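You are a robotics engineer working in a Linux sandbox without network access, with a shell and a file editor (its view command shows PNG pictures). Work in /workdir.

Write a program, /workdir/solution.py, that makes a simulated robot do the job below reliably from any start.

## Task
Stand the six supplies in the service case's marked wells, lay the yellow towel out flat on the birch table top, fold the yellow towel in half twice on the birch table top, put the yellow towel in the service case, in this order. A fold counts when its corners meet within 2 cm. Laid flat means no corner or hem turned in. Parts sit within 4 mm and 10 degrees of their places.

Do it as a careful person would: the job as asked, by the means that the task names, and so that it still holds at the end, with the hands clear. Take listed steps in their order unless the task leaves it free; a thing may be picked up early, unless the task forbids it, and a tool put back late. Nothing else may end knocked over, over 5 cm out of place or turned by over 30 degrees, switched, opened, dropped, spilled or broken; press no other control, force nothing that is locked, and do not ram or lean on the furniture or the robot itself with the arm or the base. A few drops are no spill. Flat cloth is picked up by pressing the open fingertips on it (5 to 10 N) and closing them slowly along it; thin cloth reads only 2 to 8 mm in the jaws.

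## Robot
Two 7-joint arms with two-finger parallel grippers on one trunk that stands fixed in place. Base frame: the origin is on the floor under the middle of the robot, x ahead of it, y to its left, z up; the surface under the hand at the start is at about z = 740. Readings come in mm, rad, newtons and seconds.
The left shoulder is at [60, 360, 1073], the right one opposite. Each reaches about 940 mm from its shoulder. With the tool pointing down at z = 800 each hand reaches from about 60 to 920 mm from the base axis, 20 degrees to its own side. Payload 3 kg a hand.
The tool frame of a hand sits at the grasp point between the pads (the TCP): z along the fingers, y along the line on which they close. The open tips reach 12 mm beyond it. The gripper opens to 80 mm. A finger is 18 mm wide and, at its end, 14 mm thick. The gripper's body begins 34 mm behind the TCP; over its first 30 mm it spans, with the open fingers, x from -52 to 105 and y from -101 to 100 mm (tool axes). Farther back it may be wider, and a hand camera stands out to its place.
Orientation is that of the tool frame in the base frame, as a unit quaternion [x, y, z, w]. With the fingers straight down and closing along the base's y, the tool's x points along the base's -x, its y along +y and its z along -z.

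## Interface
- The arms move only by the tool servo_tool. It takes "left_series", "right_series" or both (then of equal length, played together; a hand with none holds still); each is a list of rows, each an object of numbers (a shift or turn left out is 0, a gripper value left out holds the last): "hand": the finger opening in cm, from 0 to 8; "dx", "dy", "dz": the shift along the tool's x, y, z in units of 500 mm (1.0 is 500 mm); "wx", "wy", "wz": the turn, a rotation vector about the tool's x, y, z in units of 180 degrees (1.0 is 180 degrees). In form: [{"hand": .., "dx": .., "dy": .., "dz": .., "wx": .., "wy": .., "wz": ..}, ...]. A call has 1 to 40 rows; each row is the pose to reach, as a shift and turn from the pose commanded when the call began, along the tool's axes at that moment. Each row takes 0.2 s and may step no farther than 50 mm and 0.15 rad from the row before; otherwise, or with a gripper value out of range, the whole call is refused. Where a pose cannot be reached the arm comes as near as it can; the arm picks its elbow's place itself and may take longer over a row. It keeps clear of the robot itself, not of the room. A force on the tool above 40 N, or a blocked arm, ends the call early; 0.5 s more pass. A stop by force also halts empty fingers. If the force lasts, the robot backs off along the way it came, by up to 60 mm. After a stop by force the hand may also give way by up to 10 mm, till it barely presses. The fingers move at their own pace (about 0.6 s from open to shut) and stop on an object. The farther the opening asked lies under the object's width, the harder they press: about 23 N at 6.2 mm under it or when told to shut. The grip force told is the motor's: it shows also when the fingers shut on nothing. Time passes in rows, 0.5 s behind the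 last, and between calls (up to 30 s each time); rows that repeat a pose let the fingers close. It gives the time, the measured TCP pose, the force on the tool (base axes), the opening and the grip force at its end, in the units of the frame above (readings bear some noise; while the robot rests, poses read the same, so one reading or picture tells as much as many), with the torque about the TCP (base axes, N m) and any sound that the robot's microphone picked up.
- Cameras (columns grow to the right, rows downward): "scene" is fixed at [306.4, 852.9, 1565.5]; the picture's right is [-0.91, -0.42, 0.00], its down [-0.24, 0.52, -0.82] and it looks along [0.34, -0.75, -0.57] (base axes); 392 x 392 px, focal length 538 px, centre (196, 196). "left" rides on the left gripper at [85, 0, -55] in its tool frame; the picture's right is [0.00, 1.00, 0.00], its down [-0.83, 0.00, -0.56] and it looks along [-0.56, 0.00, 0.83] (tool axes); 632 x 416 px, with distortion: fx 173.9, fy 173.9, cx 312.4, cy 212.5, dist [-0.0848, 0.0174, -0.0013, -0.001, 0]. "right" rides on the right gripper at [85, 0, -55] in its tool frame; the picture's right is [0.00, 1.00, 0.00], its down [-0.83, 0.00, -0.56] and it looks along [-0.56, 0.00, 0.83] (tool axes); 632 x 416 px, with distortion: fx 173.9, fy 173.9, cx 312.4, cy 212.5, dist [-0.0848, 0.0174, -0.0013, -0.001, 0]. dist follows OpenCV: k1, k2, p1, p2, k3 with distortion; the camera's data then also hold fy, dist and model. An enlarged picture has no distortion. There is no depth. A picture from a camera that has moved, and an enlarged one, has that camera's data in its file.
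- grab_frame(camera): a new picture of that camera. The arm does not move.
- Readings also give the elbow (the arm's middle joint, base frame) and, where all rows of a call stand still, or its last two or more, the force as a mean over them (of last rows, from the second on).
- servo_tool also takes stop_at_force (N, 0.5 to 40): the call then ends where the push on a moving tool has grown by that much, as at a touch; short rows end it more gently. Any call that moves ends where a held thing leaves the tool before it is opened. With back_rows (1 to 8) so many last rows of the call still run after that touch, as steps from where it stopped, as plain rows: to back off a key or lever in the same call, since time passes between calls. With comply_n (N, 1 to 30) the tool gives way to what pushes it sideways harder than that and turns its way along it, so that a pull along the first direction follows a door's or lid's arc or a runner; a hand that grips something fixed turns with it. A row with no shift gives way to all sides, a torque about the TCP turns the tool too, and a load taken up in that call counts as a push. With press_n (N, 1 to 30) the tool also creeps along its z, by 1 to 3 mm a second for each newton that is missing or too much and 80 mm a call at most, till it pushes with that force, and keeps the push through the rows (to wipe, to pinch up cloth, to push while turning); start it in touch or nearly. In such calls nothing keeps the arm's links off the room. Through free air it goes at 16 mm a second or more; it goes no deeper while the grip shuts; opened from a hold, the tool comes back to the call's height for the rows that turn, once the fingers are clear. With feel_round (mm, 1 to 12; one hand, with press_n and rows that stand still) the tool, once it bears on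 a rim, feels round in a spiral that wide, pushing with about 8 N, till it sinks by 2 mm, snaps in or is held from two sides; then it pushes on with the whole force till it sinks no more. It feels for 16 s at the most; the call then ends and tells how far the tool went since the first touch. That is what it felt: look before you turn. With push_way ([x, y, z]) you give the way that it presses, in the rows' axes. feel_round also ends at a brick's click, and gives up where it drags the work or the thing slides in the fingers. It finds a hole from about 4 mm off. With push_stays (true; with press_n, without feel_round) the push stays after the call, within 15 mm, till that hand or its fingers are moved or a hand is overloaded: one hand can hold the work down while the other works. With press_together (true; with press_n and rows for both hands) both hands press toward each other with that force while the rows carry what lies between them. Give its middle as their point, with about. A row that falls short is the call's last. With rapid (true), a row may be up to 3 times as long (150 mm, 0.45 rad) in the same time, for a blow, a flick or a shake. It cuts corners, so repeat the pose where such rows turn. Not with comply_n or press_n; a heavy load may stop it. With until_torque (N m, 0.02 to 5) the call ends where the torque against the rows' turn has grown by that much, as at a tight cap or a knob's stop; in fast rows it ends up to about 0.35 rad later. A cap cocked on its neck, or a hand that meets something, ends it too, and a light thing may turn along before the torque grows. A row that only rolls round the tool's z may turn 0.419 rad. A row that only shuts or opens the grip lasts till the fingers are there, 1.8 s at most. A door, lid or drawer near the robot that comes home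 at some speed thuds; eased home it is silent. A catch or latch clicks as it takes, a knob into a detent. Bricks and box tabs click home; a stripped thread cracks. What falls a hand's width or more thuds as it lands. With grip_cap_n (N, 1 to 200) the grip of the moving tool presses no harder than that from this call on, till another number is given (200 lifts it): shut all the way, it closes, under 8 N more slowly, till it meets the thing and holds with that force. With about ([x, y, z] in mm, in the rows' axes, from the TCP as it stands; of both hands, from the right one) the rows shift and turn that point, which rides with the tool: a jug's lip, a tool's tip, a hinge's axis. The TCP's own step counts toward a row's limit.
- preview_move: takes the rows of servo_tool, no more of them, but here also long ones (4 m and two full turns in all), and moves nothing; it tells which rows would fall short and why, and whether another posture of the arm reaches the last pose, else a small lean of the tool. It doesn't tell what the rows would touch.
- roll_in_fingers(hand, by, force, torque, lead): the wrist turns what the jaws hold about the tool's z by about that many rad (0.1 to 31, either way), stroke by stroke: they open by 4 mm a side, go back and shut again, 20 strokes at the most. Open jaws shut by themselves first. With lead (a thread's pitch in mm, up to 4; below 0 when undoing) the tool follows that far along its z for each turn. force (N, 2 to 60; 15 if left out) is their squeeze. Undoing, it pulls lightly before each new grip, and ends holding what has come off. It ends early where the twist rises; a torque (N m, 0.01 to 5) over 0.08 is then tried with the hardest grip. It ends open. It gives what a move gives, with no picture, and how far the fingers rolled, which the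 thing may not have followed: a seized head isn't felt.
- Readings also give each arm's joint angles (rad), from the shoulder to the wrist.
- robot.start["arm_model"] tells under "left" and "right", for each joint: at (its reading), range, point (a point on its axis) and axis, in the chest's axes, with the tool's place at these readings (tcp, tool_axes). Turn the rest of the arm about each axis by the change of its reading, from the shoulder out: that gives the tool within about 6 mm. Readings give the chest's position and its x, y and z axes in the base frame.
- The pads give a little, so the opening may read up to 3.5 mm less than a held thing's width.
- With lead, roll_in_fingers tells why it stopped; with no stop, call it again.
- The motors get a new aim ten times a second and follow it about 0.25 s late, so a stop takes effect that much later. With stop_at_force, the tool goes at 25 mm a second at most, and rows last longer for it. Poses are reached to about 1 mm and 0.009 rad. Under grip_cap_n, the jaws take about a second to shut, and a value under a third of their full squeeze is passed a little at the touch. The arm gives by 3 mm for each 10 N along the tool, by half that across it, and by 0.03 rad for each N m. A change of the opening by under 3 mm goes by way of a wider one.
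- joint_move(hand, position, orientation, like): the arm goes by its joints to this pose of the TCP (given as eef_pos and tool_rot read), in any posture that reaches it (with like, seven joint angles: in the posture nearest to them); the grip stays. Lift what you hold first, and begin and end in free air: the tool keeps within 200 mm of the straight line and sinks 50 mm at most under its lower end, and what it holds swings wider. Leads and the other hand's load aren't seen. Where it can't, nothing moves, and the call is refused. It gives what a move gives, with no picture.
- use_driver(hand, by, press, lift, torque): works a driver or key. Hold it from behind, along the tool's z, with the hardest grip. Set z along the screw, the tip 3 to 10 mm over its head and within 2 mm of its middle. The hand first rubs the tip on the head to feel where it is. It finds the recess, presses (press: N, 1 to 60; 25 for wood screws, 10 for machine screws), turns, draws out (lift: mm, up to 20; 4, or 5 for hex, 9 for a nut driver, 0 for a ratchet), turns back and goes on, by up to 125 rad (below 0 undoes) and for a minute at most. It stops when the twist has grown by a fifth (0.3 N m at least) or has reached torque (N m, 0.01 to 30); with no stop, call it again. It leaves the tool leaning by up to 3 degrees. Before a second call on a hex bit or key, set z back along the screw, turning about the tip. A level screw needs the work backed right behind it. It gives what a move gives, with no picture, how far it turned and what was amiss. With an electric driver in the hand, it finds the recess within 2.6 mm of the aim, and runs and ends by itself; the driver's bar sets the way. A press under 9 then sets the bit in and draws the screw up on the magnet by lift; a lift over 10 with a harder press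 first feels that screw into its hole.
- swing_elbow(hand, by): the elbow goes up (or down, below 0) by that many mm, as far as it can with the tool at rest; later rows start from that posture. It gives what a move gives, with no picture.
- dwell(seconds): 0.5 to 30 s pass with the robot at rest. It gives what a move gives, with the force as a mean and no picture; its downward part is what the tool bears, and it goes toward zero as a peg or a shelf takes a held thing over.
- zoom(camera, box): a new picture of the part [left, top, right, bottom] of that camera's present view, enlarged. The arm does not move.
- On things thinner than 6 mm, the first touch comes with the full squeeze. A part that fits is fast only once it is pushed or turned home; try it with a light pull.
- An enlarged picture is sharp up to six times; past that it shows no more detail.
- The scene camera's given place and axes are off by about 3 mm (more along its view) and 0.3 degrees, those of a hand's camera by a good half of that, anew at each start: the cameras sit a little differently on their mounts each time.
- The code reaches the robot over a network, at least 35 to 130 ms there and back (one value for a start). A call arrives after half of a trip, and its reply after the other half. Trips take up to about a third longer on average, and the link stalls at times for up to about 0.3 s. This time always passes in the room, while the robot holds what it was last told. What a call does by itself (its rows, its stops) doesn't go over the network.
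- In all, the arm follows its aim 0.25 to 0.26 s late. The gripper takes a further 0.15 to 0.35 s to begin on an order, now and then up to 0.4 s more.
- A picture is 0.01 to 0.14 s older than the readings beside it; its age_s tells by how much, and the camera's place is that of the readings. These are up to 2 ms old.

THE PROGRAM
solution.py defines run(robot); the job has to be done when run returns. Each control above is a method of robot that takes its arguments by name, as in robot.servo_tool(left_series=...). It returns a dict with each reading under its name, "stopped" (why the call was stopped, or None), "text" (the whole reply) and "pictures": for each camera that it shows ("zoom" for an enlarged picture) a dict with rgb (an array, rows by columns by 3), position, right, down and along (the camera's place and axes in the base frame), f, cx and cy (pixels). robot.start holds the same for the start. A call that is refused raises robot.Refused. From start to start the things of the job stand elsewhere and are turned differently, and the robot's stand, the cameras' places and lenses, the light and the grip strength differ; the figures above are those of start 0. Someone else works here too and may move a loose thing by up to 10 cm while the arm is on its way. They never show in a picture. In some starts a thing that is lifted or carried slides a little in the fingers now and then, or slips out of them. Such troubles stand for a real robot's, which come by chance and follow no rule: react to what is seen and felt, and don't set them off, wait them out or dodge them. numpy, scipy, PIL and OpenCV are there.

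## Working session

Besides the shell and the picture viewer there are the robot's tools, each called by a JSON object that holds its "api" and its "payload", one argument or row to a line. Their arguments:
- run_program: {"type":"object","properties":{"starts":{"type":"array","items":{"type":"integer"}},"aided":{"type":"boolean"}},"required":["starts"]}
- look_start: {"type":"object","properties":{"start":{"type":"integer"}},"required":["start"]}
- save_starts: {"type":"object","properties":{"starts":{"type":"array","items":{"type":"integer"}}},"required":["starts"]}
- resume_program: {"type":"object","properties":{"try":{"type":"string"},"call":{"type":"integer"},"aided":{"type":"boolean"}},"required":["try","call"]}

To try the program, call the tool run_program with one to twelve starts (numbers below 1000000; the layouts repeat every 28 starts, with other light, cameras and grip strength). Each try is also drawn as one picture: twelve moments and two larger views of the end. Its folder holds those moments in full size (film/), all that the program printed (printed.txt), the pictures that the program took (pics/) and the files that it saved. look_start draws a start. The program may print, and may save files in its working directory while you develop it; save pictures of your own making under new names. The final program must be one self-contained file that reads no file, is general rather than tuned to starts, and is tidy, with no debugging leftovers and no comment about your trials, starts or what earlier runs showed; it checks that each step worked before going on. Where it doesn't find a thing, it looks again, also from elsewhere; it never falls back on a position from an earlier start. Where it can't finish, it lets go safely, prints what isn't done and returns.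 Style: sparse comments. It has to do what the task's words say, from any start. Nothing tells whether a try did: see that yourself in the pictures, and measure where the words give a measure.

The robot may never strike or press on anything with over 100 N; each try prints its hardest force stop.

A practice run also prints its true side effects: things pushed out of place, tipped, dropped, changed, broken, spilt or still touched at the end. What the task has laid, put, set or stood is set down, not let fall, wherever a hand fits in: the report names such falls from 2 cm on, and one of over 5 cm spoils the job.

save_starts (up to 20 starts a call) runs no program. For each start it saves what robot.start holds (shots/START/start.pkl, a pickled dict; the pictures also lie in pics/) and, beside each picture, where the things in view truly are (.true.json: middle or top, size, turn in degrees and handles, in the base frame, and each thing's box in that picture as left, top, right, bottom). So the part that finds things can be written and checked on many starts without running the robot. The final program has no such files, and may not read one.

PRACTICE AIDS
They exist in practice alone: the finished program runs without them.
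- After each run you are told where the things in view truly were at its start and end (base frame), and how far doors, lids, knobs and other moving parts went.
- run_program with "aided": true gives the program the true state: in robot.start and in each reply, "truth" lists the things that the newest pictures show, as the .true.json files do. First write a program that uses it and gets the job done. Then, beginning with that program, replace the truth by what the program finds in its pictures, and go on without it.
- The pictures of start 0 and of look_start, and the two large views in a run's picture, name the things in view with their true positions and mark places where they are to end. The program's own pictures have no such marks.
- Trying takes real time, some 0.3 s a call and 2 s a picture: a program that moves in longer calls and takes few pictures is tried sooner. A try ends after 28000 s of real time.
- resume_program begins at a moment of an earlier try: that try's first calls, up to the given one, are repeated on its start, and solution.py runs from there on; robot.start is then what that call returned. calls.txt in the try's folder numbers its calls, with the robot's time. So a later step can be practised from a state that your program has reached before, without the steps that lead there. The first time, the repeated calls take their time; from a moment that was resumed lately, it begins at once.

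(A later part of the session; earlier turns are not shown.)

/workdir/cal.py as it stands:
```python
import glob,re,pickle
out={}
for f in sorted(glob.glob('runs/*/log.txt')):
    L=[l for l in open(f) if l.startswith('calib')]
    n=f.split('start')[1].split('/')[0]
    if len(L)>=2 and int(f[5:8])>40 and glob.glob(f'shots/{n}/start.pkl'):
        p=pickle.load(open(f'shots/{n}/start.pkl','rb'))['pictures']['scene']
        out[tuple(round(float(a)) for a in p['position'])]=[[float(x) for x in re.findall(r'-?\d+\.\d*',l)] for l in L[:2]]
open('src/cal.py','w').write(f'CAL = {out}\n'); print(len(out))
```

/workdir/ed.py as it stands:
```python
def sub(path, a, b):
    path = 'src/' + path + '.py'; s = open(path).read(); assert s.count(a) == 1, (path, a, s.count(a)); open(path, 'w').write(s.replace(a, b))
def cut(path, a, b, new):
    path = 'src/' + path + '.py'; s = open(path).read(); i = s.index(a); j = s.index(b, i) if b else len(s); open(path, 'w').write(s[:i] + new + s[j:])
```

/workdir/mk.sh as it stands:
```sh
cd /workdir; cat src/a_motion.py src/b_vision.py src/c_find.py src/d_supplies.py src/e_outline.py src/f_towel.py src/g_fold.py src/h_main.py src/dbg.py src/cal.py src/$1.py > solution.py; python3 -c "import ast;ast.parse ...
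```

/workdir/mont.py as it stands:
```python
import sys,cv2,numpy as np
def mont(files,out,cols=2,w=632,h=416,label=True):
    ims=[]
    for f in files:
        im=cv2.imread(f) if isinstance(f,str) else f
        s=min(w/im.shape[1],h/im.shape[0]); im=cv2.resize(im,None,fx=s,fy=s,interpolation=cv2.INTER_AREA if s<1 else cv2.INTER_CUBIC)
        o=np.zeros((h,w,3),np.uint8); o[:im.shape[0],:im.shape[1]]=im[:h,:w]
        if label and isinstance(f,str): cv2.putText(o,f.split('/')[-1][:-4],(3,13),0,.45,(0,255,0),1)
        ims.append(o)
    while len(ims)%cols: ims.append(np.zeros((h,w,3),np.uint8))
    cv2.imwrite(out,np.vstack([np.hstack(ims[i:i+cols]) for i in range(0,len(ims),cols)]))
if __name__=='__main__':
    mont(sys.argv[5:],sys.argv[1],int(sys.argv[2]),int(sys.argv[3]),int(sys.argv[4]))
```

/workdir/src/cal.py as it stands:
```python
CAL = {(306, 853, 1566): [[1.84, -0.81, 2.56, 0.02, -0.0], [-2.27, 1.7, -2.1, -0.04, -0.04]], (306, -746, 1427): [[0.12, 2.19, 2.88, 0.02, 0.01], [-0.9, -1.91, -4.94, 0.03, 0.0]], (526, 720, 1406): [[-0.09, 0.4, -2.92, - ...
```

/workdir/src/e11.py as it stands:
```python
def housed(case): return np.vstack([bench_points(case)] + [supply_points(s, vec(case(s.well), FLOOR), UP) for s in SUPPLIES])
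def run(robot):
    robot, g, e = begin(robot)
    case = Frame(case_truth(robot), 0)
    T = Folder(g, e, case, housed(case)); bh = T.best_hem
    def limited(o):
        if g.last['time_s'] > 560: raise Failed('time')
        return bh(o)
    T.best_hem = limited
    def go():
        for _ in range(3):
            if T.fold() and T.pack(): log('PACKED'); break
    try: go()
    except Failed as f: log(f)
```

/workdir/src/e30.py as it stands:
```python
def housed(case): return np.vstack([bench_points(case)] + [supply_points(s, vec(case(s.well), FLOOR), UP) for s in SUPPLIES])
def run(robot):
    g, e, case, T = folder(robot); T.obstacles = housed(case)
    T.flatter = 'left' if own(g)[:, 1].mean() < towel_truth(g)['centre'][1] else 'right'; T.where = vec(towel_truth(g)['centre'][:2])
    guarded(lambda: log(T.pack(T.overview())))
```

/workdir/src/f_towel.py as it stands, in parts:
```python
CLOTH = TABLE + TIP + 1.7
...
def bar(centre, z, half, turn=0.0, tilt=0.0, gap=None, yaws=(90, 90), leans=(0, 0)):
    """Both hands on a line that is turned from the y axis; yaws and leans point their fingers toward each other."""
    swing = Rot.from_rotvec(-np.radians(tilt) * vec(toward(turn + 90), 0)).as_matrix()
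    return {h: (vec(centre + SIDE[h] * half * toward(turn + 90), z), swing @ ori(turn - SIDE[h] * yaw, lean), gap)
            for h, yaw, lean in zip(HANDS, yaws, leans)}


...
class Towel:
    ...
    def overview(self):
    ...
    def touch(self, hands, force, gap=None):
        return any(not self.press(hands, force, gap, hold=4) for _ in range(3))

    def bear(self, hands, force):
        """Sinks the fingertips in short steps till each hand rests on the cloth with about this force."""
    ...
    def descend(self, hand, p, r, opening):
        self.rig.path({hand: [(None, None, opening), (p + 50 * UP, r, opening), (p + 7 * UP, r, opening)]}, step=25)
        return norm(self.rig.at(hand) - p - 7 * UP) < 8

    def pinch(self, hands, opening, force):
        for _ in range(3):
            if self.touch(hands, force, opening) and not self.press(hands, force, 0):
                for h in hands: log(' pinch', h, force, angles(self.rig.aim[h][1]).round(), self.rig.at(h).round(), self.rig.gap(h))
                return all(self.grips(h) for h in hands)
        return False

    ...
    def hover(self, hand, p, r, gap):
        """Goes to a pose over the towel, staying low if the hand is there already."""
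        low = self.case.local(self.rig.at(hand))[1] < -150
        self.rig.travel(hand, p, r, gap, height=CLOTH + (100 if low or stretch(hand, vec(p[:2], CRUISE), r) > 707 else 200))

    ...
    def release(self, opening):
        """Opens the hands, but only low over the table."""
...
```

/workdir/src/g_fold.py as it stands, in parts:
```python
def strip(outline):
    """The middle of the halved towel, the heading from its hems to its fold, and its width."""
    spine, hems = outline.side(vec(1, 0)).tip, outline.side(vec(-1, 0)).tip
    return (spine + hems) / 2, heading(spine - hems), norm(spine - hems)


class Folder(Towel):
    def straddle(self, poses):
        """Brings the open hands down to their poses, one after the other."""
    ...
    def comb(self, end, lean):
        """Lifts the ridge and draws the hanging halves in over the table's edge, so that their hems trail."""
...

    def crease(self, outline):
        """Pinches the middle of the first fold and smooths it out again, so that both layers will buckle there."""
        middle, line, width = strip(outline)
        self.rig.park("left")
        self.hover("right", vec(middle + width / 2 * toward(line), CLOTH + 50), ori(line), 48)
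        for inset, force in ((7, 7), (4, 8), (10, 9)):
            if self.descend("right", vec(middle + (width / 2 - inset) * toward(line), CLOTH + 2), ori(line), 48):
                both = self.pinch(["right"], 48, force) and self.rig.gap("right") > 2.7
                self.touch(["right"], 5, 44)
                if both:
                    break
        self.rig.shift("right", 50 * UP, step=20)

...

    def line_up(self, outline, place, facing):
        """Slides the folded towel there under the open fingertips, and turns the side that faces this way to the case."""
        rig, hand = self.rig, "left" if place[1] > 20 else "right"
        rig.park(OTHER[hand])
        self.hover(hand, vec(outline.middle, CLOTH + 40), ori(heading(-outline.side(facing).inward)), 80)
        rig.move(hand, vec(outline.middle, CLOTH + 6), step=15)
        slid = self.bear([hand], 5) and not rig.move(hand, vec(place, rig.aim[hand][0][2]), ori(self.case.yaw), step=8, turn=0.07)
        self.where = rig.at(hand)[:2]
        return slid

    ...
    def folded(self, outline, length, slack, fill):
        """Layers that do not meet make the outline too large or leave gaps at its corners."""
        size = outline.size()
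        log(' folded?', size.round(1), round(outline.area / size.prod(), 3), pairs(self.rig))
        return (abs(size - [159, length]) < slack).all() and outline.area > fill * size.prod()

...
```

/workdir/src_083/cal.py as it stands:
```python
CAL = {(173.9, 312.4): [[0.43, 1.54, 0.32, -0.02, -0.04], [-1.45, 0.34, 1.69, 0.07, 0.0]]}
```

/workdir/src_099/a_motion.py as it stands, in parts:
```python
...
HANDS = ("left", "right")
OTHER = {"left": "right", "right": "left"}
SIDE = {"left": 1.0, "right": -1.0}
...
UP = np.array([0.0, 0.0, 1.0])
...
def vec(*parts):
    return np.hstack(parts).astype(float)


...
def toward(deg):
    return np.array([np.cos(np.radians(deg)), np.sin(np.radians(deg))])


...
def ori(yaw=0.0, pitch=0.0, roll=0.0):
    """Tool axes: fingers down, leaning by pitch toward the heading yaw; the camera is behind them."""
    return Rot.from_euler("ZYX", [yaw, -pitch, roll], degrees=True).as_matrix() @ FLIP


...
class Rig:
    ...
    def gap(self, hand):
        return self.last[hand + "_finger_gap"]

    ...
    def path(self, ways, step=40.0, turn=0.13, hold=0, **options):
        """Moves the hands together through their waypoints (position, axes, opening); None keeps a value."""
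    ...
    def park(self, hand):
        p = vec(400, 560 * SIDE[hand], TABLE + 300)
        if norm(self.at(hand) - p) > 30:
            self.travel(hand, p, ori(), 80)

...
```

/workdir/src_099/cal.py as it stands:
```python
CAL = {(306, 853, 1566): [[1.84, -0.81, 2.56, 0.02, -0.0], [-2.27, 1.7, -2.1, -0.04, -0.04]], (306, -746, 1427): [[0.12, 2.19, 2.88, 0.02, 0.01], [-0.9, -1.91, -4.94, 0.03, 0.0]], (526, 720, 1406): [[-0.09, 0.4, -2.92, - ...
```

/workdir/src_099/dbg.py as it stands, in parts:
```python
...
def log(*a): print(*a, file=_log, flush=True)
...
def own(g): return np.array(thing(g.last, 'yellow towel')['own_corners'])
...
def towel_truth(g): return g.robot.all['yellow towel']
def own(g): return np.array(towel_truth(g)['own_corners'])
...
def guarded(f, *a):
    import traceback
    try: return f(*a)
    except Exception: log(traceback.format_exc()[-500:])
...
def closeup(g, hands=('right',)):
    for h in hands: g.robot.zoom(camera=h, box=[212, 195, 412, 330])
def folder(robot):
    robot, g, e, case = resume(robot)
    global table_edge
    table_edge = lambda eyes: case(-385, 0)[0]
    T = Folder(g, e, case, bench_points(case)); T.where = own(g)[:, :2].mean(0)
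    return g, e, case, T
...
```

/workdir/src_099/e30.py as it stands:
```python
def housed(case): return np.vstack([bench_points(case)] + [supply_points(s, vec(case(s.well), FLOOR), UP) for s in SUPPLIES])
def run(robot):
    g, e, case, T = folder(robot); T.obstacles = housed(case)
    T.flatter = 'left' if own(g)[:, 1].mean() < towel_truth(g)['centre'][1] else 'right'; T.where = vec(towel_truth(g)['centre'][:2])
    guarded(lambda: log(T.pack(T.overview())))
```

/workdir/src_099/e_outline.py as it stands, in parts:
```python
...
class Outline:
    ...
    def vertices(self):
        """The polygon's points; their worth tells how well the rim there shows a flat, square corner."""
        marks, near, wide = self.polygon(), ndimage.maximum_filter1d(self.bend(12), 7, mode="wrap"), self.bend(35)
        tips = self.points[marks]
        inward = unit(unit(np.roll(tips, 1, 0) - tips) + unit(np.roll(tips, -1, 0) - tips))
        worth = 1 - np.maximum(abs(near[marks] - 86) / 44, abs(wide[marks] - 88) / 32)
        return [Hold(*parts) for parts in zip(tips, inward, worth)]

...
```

```bash
cd /workdir && for s in 0 3 7 14; do echo "== $s"; awk '/folded\?/{f=1} f' runs/100_start$s/log.txt | cut -c1-230 | head -34; done | grep -v "^view" | head -120
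```

```text
== 0
 folded? [160.4 320.6] 0.965 pairs=[2,3,317,316,318,315]
 pinch right 7 [1. 0. 0.] [500.   2. 754.] 3.5
  bear [(np.float64(756.5), np.float64(6.19)), (np.float64(756.4), np.float64(8.49))]
   [140] stopped in row 8 (left hand): the force on the tool passed its limit at 40 N (the readings are from after the stop); the commanded pose is now the measured one
  pushed [array([0.3, 0.9, 1.8]), array([ 1.2, -0.4,  4.1])]
 folded? [163.  304.3] 0.951 pairs=[2,3,303,300,302,301]
 pinch right 7 [-0. -0.  0.] [504.   0. 754.] 3.3
   [167] stopped in row 2 (left hand): the force on the tool passed its limit at 40 N (the readings are from after the stop); the commanded pose is now the measured one
  bear [(np.float64(756.2), np.float64(8.06)), (np.float64(757.1), np.float64(8.46))]
   [171] stopped in row 1 (right hand): the force on the tool passed its limit at 40 N (the readings are from after the stop); the commanded pose is now the measured one
  pushed [array([ 0. , -0.6,  0. ]), array([ 1.3, -1.5,  2.6])]
 folded? [163.7 317.4] 0.93 pairs=[2,3,318,315,317,316]
 pinch right 7 [2. 0. 0.] [505.   5. 754.] 3.8
  bear [(np.float64(756.4), np.float64(6.09)), (np.float64(756.5), np.float64(7.45))]
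  pushed [array([-0.85,  1.86,  9.39]), array([-1.1 , -2.71,  9.96])]
   [198] stopped in row 1 (right hand): the force on the tool passed its limit at 40 N (the readings are from after the stop); the commanded pose is now the measured one
 folded? [164.7 288. ] 0.934 pairs=[3,4,287,282,285,284]
 ridge [4.5, 0.0]
   [223] right hand out of reach, approached as far as the arm can: row 3 (row 3: the arm would meet the other arm; short by 5.0 mm and 0.0 rad)
   [224] left hand out of reach, approached as far as the arm can: row 1 (row 1: the arm would meet the other arm; short by 29.0 mm and 0.0 rad)
  bear [(np.float64(756.4), np.float64(8.47)), (np.float64(756.6), np.float64(5.8))]
  pushed [array([ 0.31, -4.79,  8.95]), array([0.19, 3.73, 5.98])]
 folded? [159.7 322.2] 0.965 pairs=[2,4,318,315,318,315]
 pinch right 7 [1. 0. 0.] [510.  -3. 754.] 3.5
  bear [(np.float64(756.7), np.float64(5.62)), (np.float64(756.6), np.float64(5.63))]
  pushed [array([0.53, 2.06, 6.24]), array([ 0.48, -1.77,  5.1 ])]
 folded? [169.7 286.1] 0.897 pairs=[1,3,286,284,286,284]
 folded? [169.8 285.8] 0.897 pairs=[1,3,286,284,286,284]
== 3
 folded? [160.9 320.9] 0.959 pairs=[317,316,9,3,319,314]
 pinch right 7 [ 1. -0.  0.] [446.   1. 754.] 2.9
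  bear [(np.float64(756.5), np.float64(6.13)), (np.float64(756.5), np.float64(6.6))]
  pushed [array([-1.56,  1.85,  7.96]), array([ 0.4 , -1.87,  7.09])]
 folded? [163.8 287.9] 0.927 pairs=[287,284,8,4,288,283]
 ridge [3.4, 2.1]
  bear [(np.float64(756.4), np.float64(6.29)), (np.float64(756.7), np.float64(6.91))]
  pushed [array([ 0.25, -3.06,  9.19]), array([-0.48,  2.5 ,  4.58])]
 folded? [160.5 319.1] 0.952 pairs=[320,314,6,5,319,315]
 pinch right 7 [2. 0. 0.] [449.   3. 754.] 3.4
   [213] stopped in row 1 (left hand): the force on the tool passed its limit at 40 N (the readings are from after the stop); the commanded pose is now the measured one
  bear [(np.float64(757.5), np.float64(7.57)), (np.float64(756.3), np.float64(7.7))]
   [216] stopped in row 5 (left hand): the force on the tool passed its limit at 40 N (the readings are from after the stop); the commanded pose is now the measured one
  pushed [array([ 0.7, -0.8,  1.9]), array([0.8, 0.2, 2.3])]
 folded? [165.2 308.2] 0.922 pairs=[308,303,6,5,308,303]
 pinch right 7 [ 3. -0.  0.] [452.   8. 754.] 3.1
  bear [(np.float64(756.8), np.float64(7.97)), (np.float64(756.6), np.float64(8.07))]
   [242] stopped in row 6 (left hand): the force on the tool passed its limit at 40 N (the readings are from after the stop); the commanded pose is now the measured one
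  pushed [array([0. , 0. , 3.6]), array([ 0.3, -0.1,  0.5])]
 folded? [170.1 301.3] 0.871 pairs=[302,296,6,5,301,297]
 folded? [169.6 301.6] 0.873 pairs=[302,296,6,5,301,297]
  worth [('c1:1', 0.9), ('c2:153', 0.9), ('c0:155', 0.9), ('c3:2', 0.9)] 0 155
  options [(0.4, 1, 1), (0.3, -1, 1)]
  seen [ 322. -149.] c1:1
  seen [ 323. -150.] c1:0
 pinch right 4 [57. -0.  0.] [ 348. -110.  755.] 3.1
  seen [472.  42.] c3:116
== 7
 folded? [159.9 320.7] 0.972 pairs=[311,313,17,5,315,309]
 pinch right 7 [0. 0. 0.] [451. -48. 754.] 2.4
 pinch right 8 [ 0. -0.  0.] [453. -49. 754.] 2.6
 pinch right 9 [0. 0. 0.] [449. -48. 754.] 3.1
  bear [(np.float64(756.5), np.float64(5.59)), (np.float64(756.9), np.float64(7.67))]
  pushed [array([-0.55,  2.6 , 10.85]), array([-1.82,  0.14,  7.59])]
 folded? [161.3 301.5] 0.959 pairs=[290,299,19,9,296,293]
 ridge [2.3, 3.3]
   [304] left hand out of reach, approached as far as the arm can: row 2 (row 2: the arm would meet the other arm; short by 28.0 mm and 0.0 rad)
  bear [(np.float64(756.4), np.float64(6.24)), (np.float64(756.5), np.float64(8.46))]
  pushed [array([ 0.77, -5.09,  7.86]), array([0.09, 6.77, 9.72])]
 folded? [158.  321.9] 0.974 pairs=[311,317,20,6,318,311]
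 pinch right 7 [ 2.  0. -0.] [467. -42. 754.] 3.3
  bear [(np.float64(756.6), np.float64(6.89)), (np.float64(756.4), np.float64(6.87))]
  pushed [array([-0.19,  2.35,  6.75]), array([-0.08, -2.51,  7.09])]
 folded? [168.5 296.4] 0.89 pairs=[289,294,20,5,296,288]
 folded? [168.6 296.5] 0.89 pairs=[289,294,20,5,296,288]
  worth [('c3:2', 0.9), ('c3:156', 0.9), ('c1:148', 0.9), ('c2:2', 0.7)] 0 153
time
== 14
 folded? [160.1 321.1] 0.967 pairs=[317,318,2,5,317,318]
 pinch right 7 [-0.  0.  0.] [451.   0. 754.] 3.2
  bear [(np.float64(756.6), np.float64(7.04)), (np.float64(756.6), np.float64(6.7))]
   [198] stopped in row 5 (left hand): the arm was blocked (arm near the other arm); the commanded pose is now the measured one
  pushed [array([ 0.2, -0.3,  1.7]), array([ 0.6, -0.3,  2.3])]
 folded? [166.5 310.3] 0.907 pairs=[308,310,2,6,308,310]
 pinch right 7 [-2. -0. -0.] [451.  -2. 754.] 2.8
  bear [(np.float64(756.8), np.float64(5.78)), (np.float64(756.6), np.float64(5.99))]
  pushed [array([-0.3 ,  2.44,  6.42]), array([ 0.32, -3.83, 11.18])]
 folded? [169.2 286.7] 0.894 pairs=[284,286,2,7,284,286]
 folded? [168.8 286.5] 0.896 pairs=[284,286,2,7,284,286]
  worth [('c1:3', 0.8), ('c1:159', 0.8), ('c0:157', 1.0), ('c0:1', 0.8)] 0 156
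  options [(0.3, 1, 0), (-0.1, -1, 0)]
  seen [315. 139.] c3:1
  seen [315. 139.] c0:1
 pinch left 4 [-51.   0.  -0.] [346. 101. 755.] 3.2
  seen [ 412. -124.] c2:14
  seen [ 416. -122.] c2:14
 pinch right 4 [122.   0.   0.] [441. -89. 755.] 0.2
  seen [ 435. -111.] c2:14
 pinch right 8 [128.  -0.   0.] [458. -74. 755.] 2.9
   [293] stopped in row 29 (left hand): the force on the tool changed by as much as was asked; the commanded pose now lies on the row's line, as far along as the tool got
 taut 366 3.1 2.9 [0, None]
   rel [[-7,232,-7],[-21,-38,-128],[17,-200,-60],[-9,23,-214]] pairs=[296,272,180,294,436,106]
  seen [256.  11.] c3:5
  seen [255.  11.] c3:4
 pinch left 4 [-63.  -0.   0.] [295.  21. 754.] 2.8
```

```bash
cd /workdir && cat zs.py; for s in 0 3 7; do echo "== $s"; grep -n "zoom" runs/100_start$s/calls.txt | awk -F: '{print $2}' | cut -c1-90 | tail -22 | tr '\n' ';' | cut -c1-1500; echo; done
```

```text
import sys,glob,os,re
# zs.py cols w h run:start:call,call ...  -> montage of the zoom at/before that call
def zoom_at(r,s,c):
    d=f'runs/{r}_start{s}'
    z=sorted(glob.glob(d+'/pics/*_zoom.png'),key=lambda f:int(os.path.basename(f).split('_')[0]))
    n=[int(re.match(r'\s*(\d+)',l)[1]) for l in open(d+'/calls.txt') if 'zoom' in l and re.match(r'\s*(\d+)',l)]
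    return [f for f,k in zip(z[::-1],n[::-1]) if k<=int(c)][0]
if __name__=='__main__':
    fs=[zoom_at(*a.split(':')[:2],c) for a in sys.argv[4:] for c in a.split(':')[2].split(',')]
    os.system(f'python3 mont.py v/a.png {" ".join(sys.argv[1:4])} '+' '.join(fs))
== 0
90 235.8 s zoom;98 250.9 s zoom;99 251.1 s zoom;101 253.2 s zoom;120 302.3 s zoom;121 302.4 s zoom;146 350.4 s zoom;147 350.5 s zoom;177 402.3 s zoom;178 402.4 s zoom;203 450.5 s zoom;204 450.6 s zoom;213 468.2 s zoom;215 473.9 s zoom;239 522.1 s zoom;240 522.2 s zoom;264 572.0 s zoom;265 572.2 s zoom;267 573.7 s zoom;268 573.9 s zoom;270 575.4 s zoom;271 575.5 s zoom;

== 3
159 373.1 s zoom;160 373.2 s zoom;169 389.1 s zoom;171 391.5 s zoom;193 433.8 s zoom;194 434.0 s zoom;222 480.6 s zoom;223 480.7 s zoom;249 528.5 s zoom;250 528.6 s zoom;252 530.2 s zoom;253 530.3 s zoom;255 531.9 s zoom;256 532.0 s zoom;258 534.7 s zoom;271 559.1 s zoom;279 582.0 s zoom;282 589.0 s zoom;295 618.3 s zoom;319 684.0 s zoom;321 685.6 s zoom;322 685.7 s zoom;

== 7
178 424.6 s zoom;199 477.1 s zoom;200 477.2 s zoom;202 481.0 s zoom;208 498.1 s zoom;228 557.6 s zoom;229 557.6 s zoom;231 559.7 s zoom;250 614.5 s zoom;251 614.6 s zoom;284 687.7 s zoom;285 687.8 s zoom;294 705.9 s zoom;296 708.1 s zoom;318 745.7 s zoom;319 745.8 s zoom;349 796.4 s zoom;350 796.4 s zoom;352 797.8 s zoom;353 797.9 s zoom;355 799.3 s zoom;356 799.4 s zoom;
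```

```bash
cd /workdir && python3 zs.py 4 380 290 100:0:204,213,215,265 100:3:160,169,171,250 100:7:285,294,296,350
```

```text
(no output)
```

View /workdir/v/a.png

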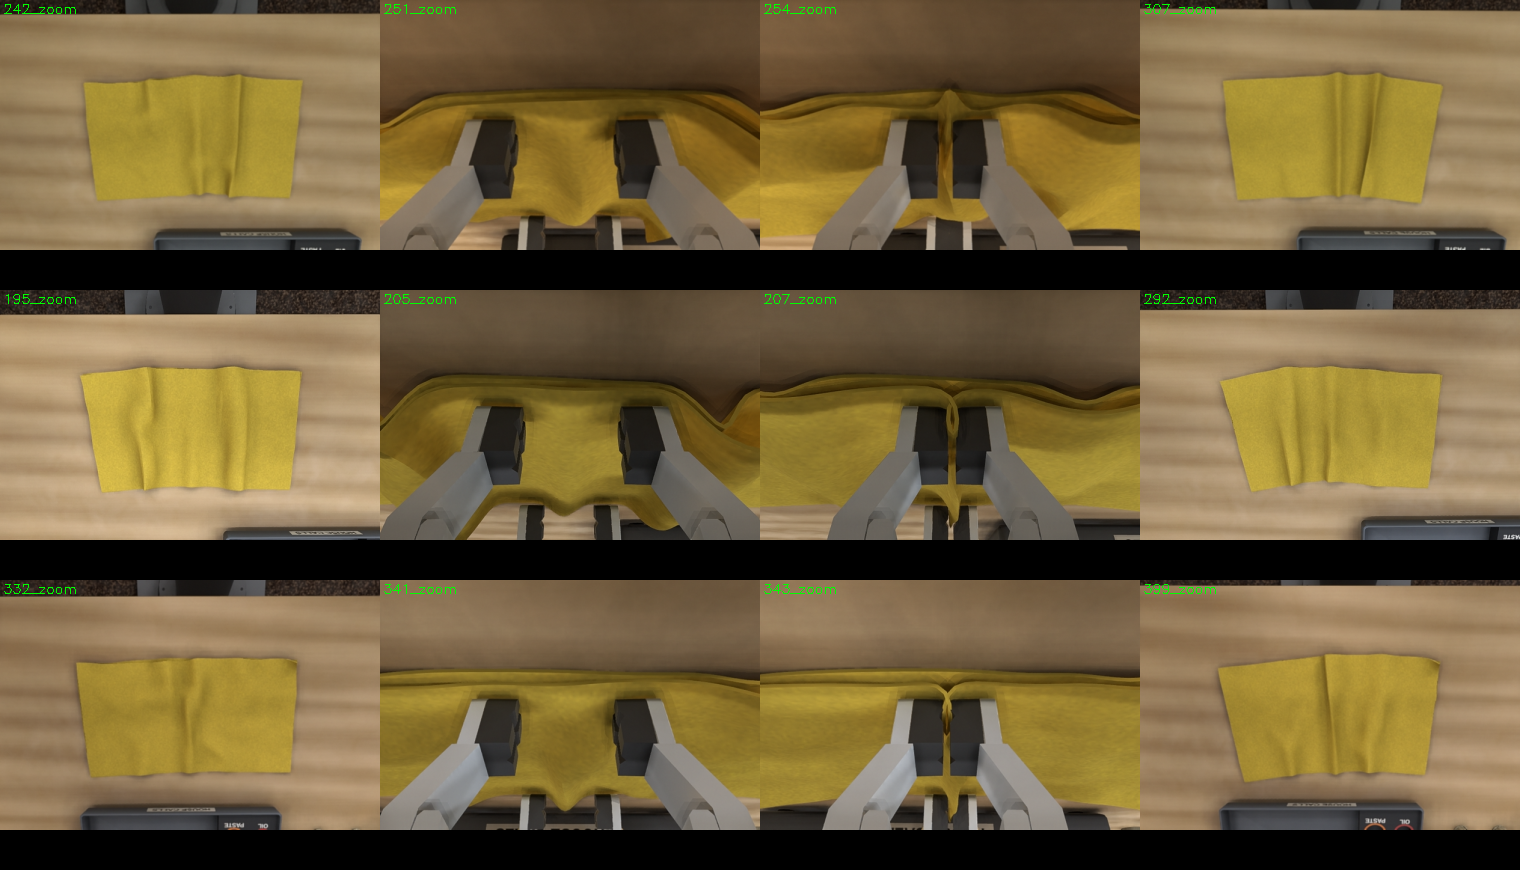

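```bash
cd /workdir; sed -n '/def quarter/,/def take_folded/p;/def zip/,/def quarter/p' src_083/g_fold.py | head -70; for s in 0 1 3 8 12 14; do echo "== $s"; grep -n -E "zip|ridge|nip|grip|folded\?| land" runs/083_start$s/log.txt | cut -c1-170 | head -12; done
```

```text
    def quarter(self, outline):
        """Pinches up the spine, where the layers are one, and nips the ridge along to the hems."""
        rig, spine, hems = self.rig, outline.side(vec(1, 0)).tip, outline.side(vec(-1, 0)).tip
        line, width = heading(spine - hems), norm(spine - hems)
        r = ori(line)
        nips = [vec(spine - inset * toward(line), CLOTH + 2.5) for inset in np.linspace(9, width - 12, 6)]
        rig.park("left")
        self.hover("right", nips[0] + 50 * UP, r, 48)
        if not any(self.descend("right", nips[0], r, 48) and self.pinch(["right"], 48, force) for force in (6, 8)):
            return False
        rig.path({"right": [(p, r, gap) for a, b in zip(nips, nips[1:])
                            for p, gap in [(a + 3 * UP, 44)] * 2 + [(b + 3 * UP, 44)] + [(b, 44)] * 2 + [(b, 10)] * 4]}, step=15)
        middle = (spine + hems) / 2 + 2 * toward(line)
        if not self.straddle(bar(middle, CLOTH + 3, max(width / 2 - 10, 66), line - 90, gap=40, leans=(7, 7))):
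            return False
        rig.go({h: (None, None, 0) for h in HANDS})
        return self.comb(170, 7)

    def take_folded(self, outline, height):
== 0
113: grip [3.0, 2.8]
116:   rel land [[-142,-158,-18],[-139,-151,-5],[-142,161,-12],[-143,159,-18]] pairs=[15,6,313,317,319,311]
118: folded? [161.1 319.7] 0.959 pairs=[14,6,313,317,319,311]
122: folded? [175.7 268.2] 0.855 pairs=[15,6,259,266,267,258]
== 1
120: grip [2.7, 2.9]
123:   rel land [[-141,156,-16],[-137,-158,-17],[-141,-162,-19],[-142,157,-19]] pairs=[314,319,6,3,318,315]
125: folded? [159.9 319.3] 0.966 pairs=[314,319,6,3,318,315]
127: grip [3.2, 4.4]
130:   rel land [[-110,-76,-14],[-101,-72,-21],[-107,-75,-19],[-111,-75,-18]] pairs=[12,4,7,4,6,11]
132: folded? [162. 164.] 0.967 pairs=[9,4,6,6,5,10]
133: nip [1.9, 4.4]
135: grip [5.8, 4.9]
140: folded? [109.5 170.9] 0.904 pairs=[31,5,7,26,27,6]
266: grip [2.6, 2.9]
269:   rel land [[-138,-159,-19],[-138,-152,-3],[-138,156,-4],[-141,155,-19]] pairs=[17,15,308,314,315,307]
271: folded? [159.8 321.3] 0.964 pairs=[16,15,309,314,315,308]
== 3
104: grip [2.9, 2.3]
107:   rel land [[-142,-157,-19],[-136,-150,-2],[-141,160,-17],[-142,162,-19]] pairs=[20,3,309,319,317,312]
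109: folded? [162.  318.6] 0.956 pairs=[20,3,309,319,317,312]
111: grip [3.3, 2.7]
114:   rel land [[-186,13,-12],[-142,-63,-19],[-141,-56,-17],[-171,105,-19]] pairs=[88,164,7,94,83,171]
116: folded? [213.  214.9] 0.689 pairs=[88,164,7,94,82,171]
== 8
167: grip [2.9, 2.5]
170:   rel land [[-141,-160,-18],[-138,-154,-4],[-141,158,-11],[-141,156,-18]] pairs=[16,7,311,316,318,309]
172: folded? [161.6 319.4] 0.955 pairs=[16,7,311,317,318,310]
174: grip [3.8, 4.2]
178: folded? [164.9 180.4] 0.909 pairs=[15,3,158,154,156,157]
258: grip [2.3, 2.6]
261:   rel land [[-140,-160,-19],[-138,148,-5],[-141,157,-21],[-139,-161,-21]] pairs=[308,318,19,2,317,309]
263: folded? [162.4 317.5] 0.951 pairs=[308,318,19,2,317,309]
265: grip [3.2, 6.4]
268:   rel land [[-111,-97,-20],[-118,-66,0],[-126,-71,-17],[-117,-98,-18]] pairs=[38,28,19,6,30,37]
270: folded? [163.2 184.3] 0.879 pairs=[37,28,19,7,30,36]
271: nip [0.0, 3.9]
== 12
155: grip [3.0, 2.7]
158:   rel land [[-140,159,-15],[-140,-155,-18],[-140,-159,-20],[-139,159,-20]] pairs=[314,318,4,5,318,314]
160: folded? [160.8 320.6] 0.965 pairs=[314,318,4,5,318,314]
162: grip [3.1, 4.0]
165:   rel land [[-111,-72,-10],[-101,-69,-19],[-107,-68,-18],[-111,-70,-15]] pairs=[14,5,6,5,10,11]
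168: folded? [164.3 164.6] 0.967 pairs=[11,5,7,9,10,11]
169: nip [1.8, 4.4]
171: grip [5.7, 4.6]
174:   rel land [[101,-93,-15],[138,-64,-22],[144,-66,-24],[143,-67,-25]] pairs=[47,2,7,50,51,7]
176: folded? [173.1 189.1] 0.869 pairs=[47,2,6,51,52,7]
== 14
147: grip [2.6, 2.6]
150:   rel land [[-142,156,-17],[-137,-155,-17],[-141,-160,-19],[-142,155,-19]] pairs=[311,315,7,2,316,310]
152: folded? [160.8 317.7] 0.97 pairs=[311,315,7,2,316,310]
154: grip [4.0, 4.3]
157:   rel land [[-122,-69,-13],[-108,-64,-16],[-129,-56,-17],[-120,-68,-15]] pairs=[15,15,22,3,15,13]
159: folded? [163.1 164.2] 0.96 pairs=[15,13,23,2,14,14]
160: nip [1.9, 0.4]
163: folded? [163.1 165.3] 0.95 pairs=[15,13,23,2,14,14]
164: nip [3.0, 1.8]
167: grip [2.3, 0.0]
170: folded? [163.7 164.3] 0.919 pairs=[15,13,23,2,14,14]
171: nip [0.0, 0.1]
```

```bash
cd /workdir && cp -r src src_100 && python3 - <<'E'
from ed import *
cut('g_fold','    def crease(self','    def line_up(self','''    def raise_ridge(self, middle, line, width):
        """Pinches up the middle of the first fold, where the layers are one, and nips that ridge along to the hems."""
        rig, r = self.rig, ori(line)
        nips = [vec(middle + run * toward(line), CLOTH + 2.5) for run in np.linspace(width / 2 - 7, 10 - width / 2, 8)]
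        rig.park("left")
        self.hover("right", nips[0] + 50 * UP, r, 48)
        for force, out in ((7, 0), (8, 3), (9, -3)):
            if not self.descend("right", nips[0] + vec(out * toward(line), 0), r, 48):
                break
            if self.pinch(["right"], 48, force) and rig.gap("right") > 2.7:
                closeup(rig)
                rig.path({"right": [(p, r, gap) for a, b in zip(nips, nips[1:]) for p, gap
                                    in [(a + 3 * UP, 44)] * 2 + [(b + 3 * UP, 44)] + [(b, 44)] * 2 + [(b, 10)] * 4]}, step=21)
                closeup(rig)
                break
            self.touch(["right"], 5, 44)
        self.release(32)

    def pull_flat(self, middle, line, width):
        """Slides the strip's halves apart, which takes the ridge out again."""
        start, end = (bar(middle, CLOTH + 5, half, line, gap=80, leans=(16, 16)) for half in (120, 139))
        if self.straddle(start) and self.bear(HANDS, 6):
            self.rig.go({h: (vec(p[:2], self.rig.aim[h][0][2]), None, None) for h, (p, _, _) in end.items()}, step=2, hold=2)
        self.release(32)

    def take_ridge(self, middle, line, width):
        """Grips both ends of the ridge, the way round that brings the flatter corner out on top."""
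        turn = line - 90 * SIDE[self.flatter]
        if not self.straddle(bar(middle + toward(line), CLOTH + 2.5, width / 2 - 12, turn, gap=32, leans=(13, 13))):
            return False
        self.rig.go({h: (None, None, 0) for h in HANDS})
        log(' ridge', [self.rig.gap(h) for h in HANDS]); closeup(self.rig, [OTHER[self.flatter]])
        return all(2.7 < self.rig.gap(h) < 10 for h in HANDS)

    def quarter(self, outline):
        for _ in range(4):
            middle, line, _ = band = strip(outline)
            self.raise_ridge(*band)
            reach = [abs((c.tip - middle) @ toward(line + 90)) for c in self.overview().vertices()]
            log(' zipped', np.round(reach), ((own(self.rig)[:, :2] - middle) @ toward(line + 90)).round())
            if max(reach) < 150 and self.take_ridge(*band):
                return self.comb(200, 13)
            self.release(32)
            self.pull_flat(*band)
            outline = self.overview()
            if not self.folded(outline, 317, 12, 0.92):
                break
        return False

''')
open('src/e31.py','w').write('''def run(robot):
    g, e, case, T = folder(robot); T.obstacles = housed(case); T.where = vec(towel_truth(g)['centre'][:2])
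    T.flatter = 'left' if case(0, 0)[1] < 150 else 'right'
    def go():
        o = T.overview(); T.folded(o, 317, 12, .93)
        done = T.quarter(o); T.release(24); log(done, T.folded(T.overview(), 159, 12, .93))
    guarded(go)
''')
E
python3 cal.py; sh mk.sh e31
```

```text
13
```

{"api": "resume_program", "payload": {
  "try": "100_start0",
  "call": 121,
  "aided": true
}}

```text
start 0: the program crashed; ended at 304 s after 4 calls; force stops 0; side effects: none; picture: runs/101_start0/film.png
truly, at the start (base frame, mm): air duster can middle [828.0, 158.0, 789.0], turned -57.0 degrees; screen cleaner bottle middle [848.0, -76.0, 781.0], turned 119.0 degrees; foam swab tube middle [849.0, 237.0, 782.0], turned -38.0 degrees; thermal paste jar middle [776.0, -109.0, 763.0], turned -56.0 degrees; fan oil bottle middle [833.0, -10.0, 773.0], turned 117.0 degrees; solder coil tube middle [869.0, 47.0, 776.0], turned 113.0 degrees; yellow towel middle [671.0, -217.0, 762.0], its own corners [[778.0, -180.0, 751.0], [730.0, -235.0, 741.0], [642.0, -309.0, 751.0], [615.0, -114.0, 741.0]], 19% lying open; birch table top top [711.0, 15.0, 740.0], turned 90.0 degrees; service case top [671.0, 47.0, 747.0], turned 90.0 degrees; tube amplifier chassis middle [691.0, 565.0, 799.0], turned -90.0 degrees; preamp tube middle [699.0, 777.0, 782.0], turned -10.0 degrees; blue t-shirt middle [556.0, -604.0, 781.0], its own corners (two of the hem, then the upper outer ends) [[420.0, -560.0, 742.0], [556.0, -586.0, 741.0], [470.0, -680.0, 743.0], [486.0, -525.0, 741.0]], the middle of its top edge [695.0, -612.0, 749.0], 13% lying open
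truly, at the end (base frame, mm): air duster can middle [828.0, 158.0, 789.0], turned -57.0 degrees; screen cleaner bottle middle [848.0, -76.0, 781.0], turned 119.0 degrees; foam swab tube middle [849.0, 237.0, 782.0], turned -38.0 degrees; thermal paste jar middle [776.0, -109.0, 763.0], turned -56.0 degrees; fan oil bottle middle [833.0, -10.0, 773.0], turned 117.0 degrees; solder coil tube middle [869.0, 47.0, 776.0], turned 113.0 degrees; yellow towel middle [425.0, 1.0, 742.0], its own corners [[354.0, -158.0, 747.0], [353.0, -157.0, 746.0], [351.0, 160.0, 741.0], [351.0, 158.0, 743.0]], 51% lying open; birch table top top [711.0, 15.0, 740.0], turned 90.0 degrees; service case top [671.0, 47.0, 747.0], turned 90.0 degrees; service case middle [671.0, 90.0, 756.0], turned -90.0 degrees; tube amplifier chassis middle [691.0, 565.0, 799.0], turned -90.0 degrees; amplifier knob middle [621.0, 365.0, 749.0], turned -130.0 degrees; amplifier knob middle [621.0, 305.0, 749.0], turned -65.0 degrees; amplifier knob middle [677.0, 365.0, 749.0], turned -30.0 degrees
Traceback (most recent call last):
  File "solution.py", line 1615, in run
    g, e, case, T = folder(robot); T.obstacles = housed(case); T.where = vec(towel_truth(g)['centre'][:2])
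                                                 ^^^^^^
NameError: name 'housed' is not defined
```

{"api": "resume_program", "payload": {
  "try": "100_start3",
  "call": 134,
  "aided": true
}}

```text
start 3: the program crashed; ended at 318 s after 4 calls; force stops 0; side effects: none; picture: runs/102_start3/film.png
truly, at the start (base frame, mm): air duster can middle [809.0, 240.0, 789.0], turned -155.0 degrees; screen cleaner bottle middle [820.0, 2.0, 781.0], turned 170.0 degrees; foam swab tube middle [793.0, 318.0, 782.0], turned -17.0 degrees; thermal paste jar middle [778.0, 113.0, 763.0], turned -98.0 degrees; fan oil bottle middle [739.0, -26.0, 773.0], turned 1.0 degrees; solder coil tube middle [786.0, 182.0, 776.0], turned 40.0 degrees; yellow towel middle [585.0, -127.0, 759.0], its own corners [[707.0, -152.0, 744.0], [634.0, -182.0, 741.0], [528.0, -202.0, 742.0], [582.0, 13.0, 741.0]], 31% lying open; birch table top top [661.0, 115.0, 740.0], turned 90.0 degrees; service case top [621.0, 147.0, 747.0], turned 90.0 degrees; service case middle [621.0, 190.0, 756.0], turned -90.0 degrees; amplifier knob middle [571.0, 405.0, 749.0], turned -65.0 degrees; amplifier knob middle [627.0, 405.0, 749.0], turned -110.0 degrees; blue t-shirt middle [506.0, -504.0, 781.0], its own corners (two of the hem, then the upper outer ends) [[370.0, -460.0, 742.0], [506.0, -486.0, 741.0], [420.0, -580.0, 743.0], [436.0, -425.0, 741.0]], the middle of its top edge [645.0, -512.0, 749.0], 13% lying open; amplifier knob middle [571.0, 465.0, 749.0], turned -130.0 degrees; fuse cap middle [683.0, 405.0, 753.0], turned -90.0 degrees; amplifier knob middle [627.0, 465.0, 749.0], turned -30.0 degrees
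truly, at the end (base frame, mm): air duster can middle [809.0, 240.0, 789.0], turned -155.0 degrees; screen cleaner bottle middle [820.0, 2.0, 781.0], turned 170.0 degrees; foam swab tube middle [793.0, 318.0, 782.0], turned -17.0 degrees; thermal paste jar middle [778.0, 113.0, 763.0], turned -98.0 degrees; fan oil bottle middle [739.0, -26.0, 773.0], turned 1.0 degrees; solder coil tube middle [786.0, 182.0, 776.0], turned 40.0 degrees; yellow towel middle [373.0, 0.0, 742.0], its own corners [[298.0, 158.0, 742.0], [300.0, -159.0, 741.0], [303.0, -161.0, 749.0], [298.0, 155.0, 743.0]], 52% lying open; birch table top top [661.0, 115.0, 740.0], turned 90.0 degrees; service case top [621.0, 147.0, 747.0], turned 90.0 degrees; amplifier knob middle [571.0, 465.0, 749.0], turned -130.0 degrees; amplifier knob middle [571.0, 405.0, 749.0], turned -65.0 degrees; tube amplifier chassis middle [641.0, 665.0, 799.0], turned -90.0 degrees; amplifier knob middle [627.0, 465.0, 749.0], turned -30.0 degrees; amplifier knob middle [627.0, 405.0, 749.0], turned -110.0 degrees; amplifier knob middle [683.0, 465.0, 749.0], turned -80.0 degrees; service case middle [621.0, 190.0, 756.0], turned -90.0 degrees
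Traceback (most recent call last):
  File "solution.py", line 1615, in run
    g, e, case, T = folder(robot); T.obstacles = housed(case); T.where = vec(towel_truth(g)['centre'][:2])
                                                 ^^^^^^
NameError: name 'housed' is not defined
```

```bash
cd /workdir; ls -ld --time-style=full-iso runs/10[1-9]*; for d in runs/10[12]*; do echo == $d; grep -v "^view" $d/log.txt | cut -c1-200; done
```

```text
drwxr-xr-x 4 agent agent 4096 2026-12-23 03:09:16.044603045 +0000 runs/101_start0
drwxr-xr-x 4 agent agent 4096 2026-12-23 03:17:01.896622693 +0000 runs/102_start3
== runs/101_start0
edge 286.0 296.0
== runs/102_start3
edge 236.0 246.0
```

```bash
cd /workdir && grep "^def housed" src/e30.py >> src/dbg.py && sh mk.sh e31 && python3 -m pyflakes solution.py 2>/dev/null | head
```

```text
(no output)
```

{"api": "resume_program", "payload": {
  "try": "100_start0",
  "call": 121,
  "aided": true
}}

```text
start 0: the program ran to its end; ended at 403 s after 55 calls; force stops 0; side effects: none; picture: runs/103_start0/film.png
truly, at the start (base frame, mm): air duster can middle [828.0, 158.0, 789.0], turned -57.0 degrees; screen cleaner bottle middle [848.0, -76.0, 781.0], turned 119.0 degrees; foam swab tube middle [849.0, 237.0, 782.0], turned -38.0 degrees; thermal paste jar middle [776.0, -109.0, 763.0], turned -56.0 degrees; fan oil bottle middle [833.0, -10.0, 773.0], turned 117.0 degrees; solder coil tube middle [869.0, 47.0, 776.0], turned 113.0 degrees; yellow towel middle [671.0, -217.0, 762.0], its own corners [[778.0, -180.0, 751.0], [730.0, -235.0, 741.0], [642.0, -309.0, 751.0], [615.0, -114.0, 741.0]], 19% lying open; birch table top top [711.0, 15.0, 740.0], turned 90.0 degrees; service case top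 [671.0, 47.0, 747.0], turned 90.0 degrees; tube amplifier chassis middle [691.0, 565.0, 799.0], turned -90.0 degrees; preamp tube middle [699.0, 777.0, 782.0], turned -10.0 degrees; blue t-shirt middle [556.0, -604.0, 781.0], its own corners (two of the hem, then the upper outer ends) [[420.0, -560.0, 742.0], [556.0, -586.0, 741.0], [470.0, -680.0, 743.0], [486.0, -525.0, 741.0]], the middle of its top edge [695.0, -612.0, 749.0], 13% lying open
truly, at the end (base frame, mm): air duster can middle [828.0, 158.0, 789.0], turned -57.0 degrees; screen cleaner bottle middle [848.0, -76.0, 781.0], turned 119.0 degrees; foam swab tube middle [849.0, 237.0, 782.0], turned -38.0 degrees; thermal paste jar middle [776.0, -109.0, 763.0], turned -56.0 degrees; fan oil bottle middle [833.0, -10.0, 773.0], turned 117.0 degrees; solder coil tube middle [869.0, 47.0, 776.0], turned 113.0 degrees; yellow towel middle [377.0, -8.0, 747.0], its own corners [[302.0, -155.0, 741.0], [303.0, -141.0, 741.0], [374.0, 160.0, 741.0], [357.0, 142.0, 742.0]], 41% lying open; birch table top top [711.0, 15.0, 740.0], turned 90.0 degrees; service case top [671.0, 47.0, 747.0], turned 90.0 degrees; service case middle [671.0, 90.0, 756.0], turned -90.0 degrees; tube amplifier chassis middle [691.0, 565.0, 799.0], turned -90.0 degrees; amplifier knob middle [621.0, 365.0, 749.0], turned -130.0 degrees; amplifier knob middle [621.0, 305.0, 749.0], turned -65.0 degrees; amplifier knob middle [677.0, 365.0, 749.0], turned -30.0 degrees
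```

{"api": "resume_program", "payload": {
  "try": "100_start3",
  "call": 134,
  "aided": true
}}

```text
start 3: the program ran to its end; ended at 436 s after 57 calls; force stops 1, the hardest at 40 N; side effects: none; picture: runs/104_start3/film.png
truly, at the start (base frame, mm): air duster can middle [809.0, 240.0, 789.0], turned -155.0 degrees; screen cleaner bottle middle [820.0, 2.0, 781.0], turned 170.0 degrees; foam swab tube middle [793.0, 318.0, 782.0], turned -17.0 degrees; thermal paste jar middle [778.0, 113.0, 763.0], turned -98.0 degrees; fan oil bottle middle [739.0, -26.0, 773.0], turned 1.0 degrees; solder coil tube middle [786.0, 182.0, 776.0], turned 40.0 degrees; yellow towel middle [585.0, -127.0, 759.0], its own corners [[707.0, -152.0, 744.0], [634.0, -182.0, 741.0], [528.0, -202.0, 742.0], [582.0, 13.0, 741.0]], 31% lying open; birch table top top [661.0, 115.0, 740.0], turned 90.0 degrees; service case top [621.0, 147.0, 747.0], turned 90.0 degrees; service case middle [621.0, 190.0, 756.0], turned -90.0 degrees; amplifier knob middle [571.0, 405.0, 749.0], turned -65.0 degrees; amplifier knob middle [627.0, 405.0, 749.0], turned -110.0 degrees; blue t-shirt middle [506.0, -504.0, 781.0], its own corners (two of the hem, then the upper outer ends) [[370.0, -460.0, 742.0], [506.0, -486.0, 741.0], [420.0, -580.0, 743.0], [436.0, -425.0, 741.0]], the middle of its top edge [645.0, -512.0, 749.0], 13% lying open; amplifier knob middle [571.0, 465.0, 749.0], turned -130.0 degrees; fuse cap middle [683.0, 405.0, 753.0], turned -90.0 degrees; amplifier knob middle [627.0, 465.0, 749.0], turned -30.0 degrees
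truly, at the end (base frame, mm): air duster can middle [809.0, 240.0, 789.0], turned -155.0 degrees; screen cleaner bottle middle [820.0, 2.0, 781.0], turned 170.0 degrees; foam swab tube middle [793.0, 318.0, 782.0], turned -17.0 degrees; thermal paste jar middle [778.0, 113.0, 763.0], turned -98.0 degrees; fan oil bottle middle [739.0, -26.0, 773.0], turned 1.0 degrees; solder coil tube middle [786.0, 182.0, 776.0], turned 40.0 degrees; yellow towel middle [376.0, -14.0, 745.0], its own corners [[305.0, 107.0, 743.0], [307.0, -121.0, 741.0], [309.0, -122.0, 746.0], [298.0, 88.0, 742.0]], 36% lying open; birch table top top [661.0, 115.0, 740.0], turned 90.0 degrees; service case top [621.0, 147.0, 747.0], turned 90.0 degrees; amplifier knob middle [571.0, 465.0, 749.0], turned -130.0 degrees; amplifier knob middle [571.0, 405.0, 749.0], turned -65.0 degrees; tube amplifier chassis middle [641.0, 665.0, 799.0], turned -90.0 degrees; amplifier knob middle [627.0, 465.0, 749.0], turned -30.0 degrees; amplifier knob middle [627.0, 405.0, 749.0], turned -110.0 degrees; amplifier knob middle [683.0, 465.0, 749.0], turned -80.0 degrees; service case middle [621.0, 190.0, 756.0], turned -90.0 degrees
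```

```bash
cd /workdir; for d in runs/10[34]*; do echo == $d; grep -v "^view" $d/log.txt | cut -c1-200; grep zoom $d/calls.txt | tail -14 | awk '{printf $1" "}'; done
```

```text
== runs/103_start0
edge 286.0 296.0
 folded? [160.7 320.8] 0.963 pairs=[2,3,317,316,318,315]
 pinch right 7 [1. 0. 0.] [501.   3. 754.] 3.3
 zipped [146.  99.  58. 131.] [-147. -142.  151.  133.]
 ridge [0.0, 4.2]
  bear [(np.float64(755.3), np.float64(5.11)), (np.float64(755.9), np.float64(5.65))]
 folded? [179.6 320.5] 0.682 pairs=[14,25,309,302,323,288]
 folded? [179.3 320.8] 0.682 pairs=[14,25,309,302,323,288]
False False
101 120 121 127 128 134 137 141 142 152 172 173 175 176 == runs/104_start3
edge 236.0 246.0
 folded? [160.7 321. ] 0.96 pairs=[317,316,9,3,319,314]
 pinch right 7 [ 1. -0.  0.] [446.  -0. 754.] 3.1
 zipped [116. 110. 109. 108.] [ 110. -117. -115.  105.]
 ridge [2.5, 3.9]
   [45] stopped in row 2 (left hand): the force on the tool passed its limit at 40 N (the readings are from after the stop); the commanded pose is now the measured one
  bear [(np.float64(754.2), np.float64(6.21)), (np.float64(754.4), np.float64(5.33))]
 folded? [165.2 229.4] 0.905 pairs=[228,210,5,20,229,209]
 folded? [164.9 229.6] 0.906 pairs=[228,210,5,20,229,209]
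False False
114 133 134 140 141 147 150 154 155 165 187 188 190 191 
```

```bash
cd /workdir && python3 zs.py 4 380 270 103:0:134,137,142,152 104:3:147,150,155,165
```

```text
(no output)
```

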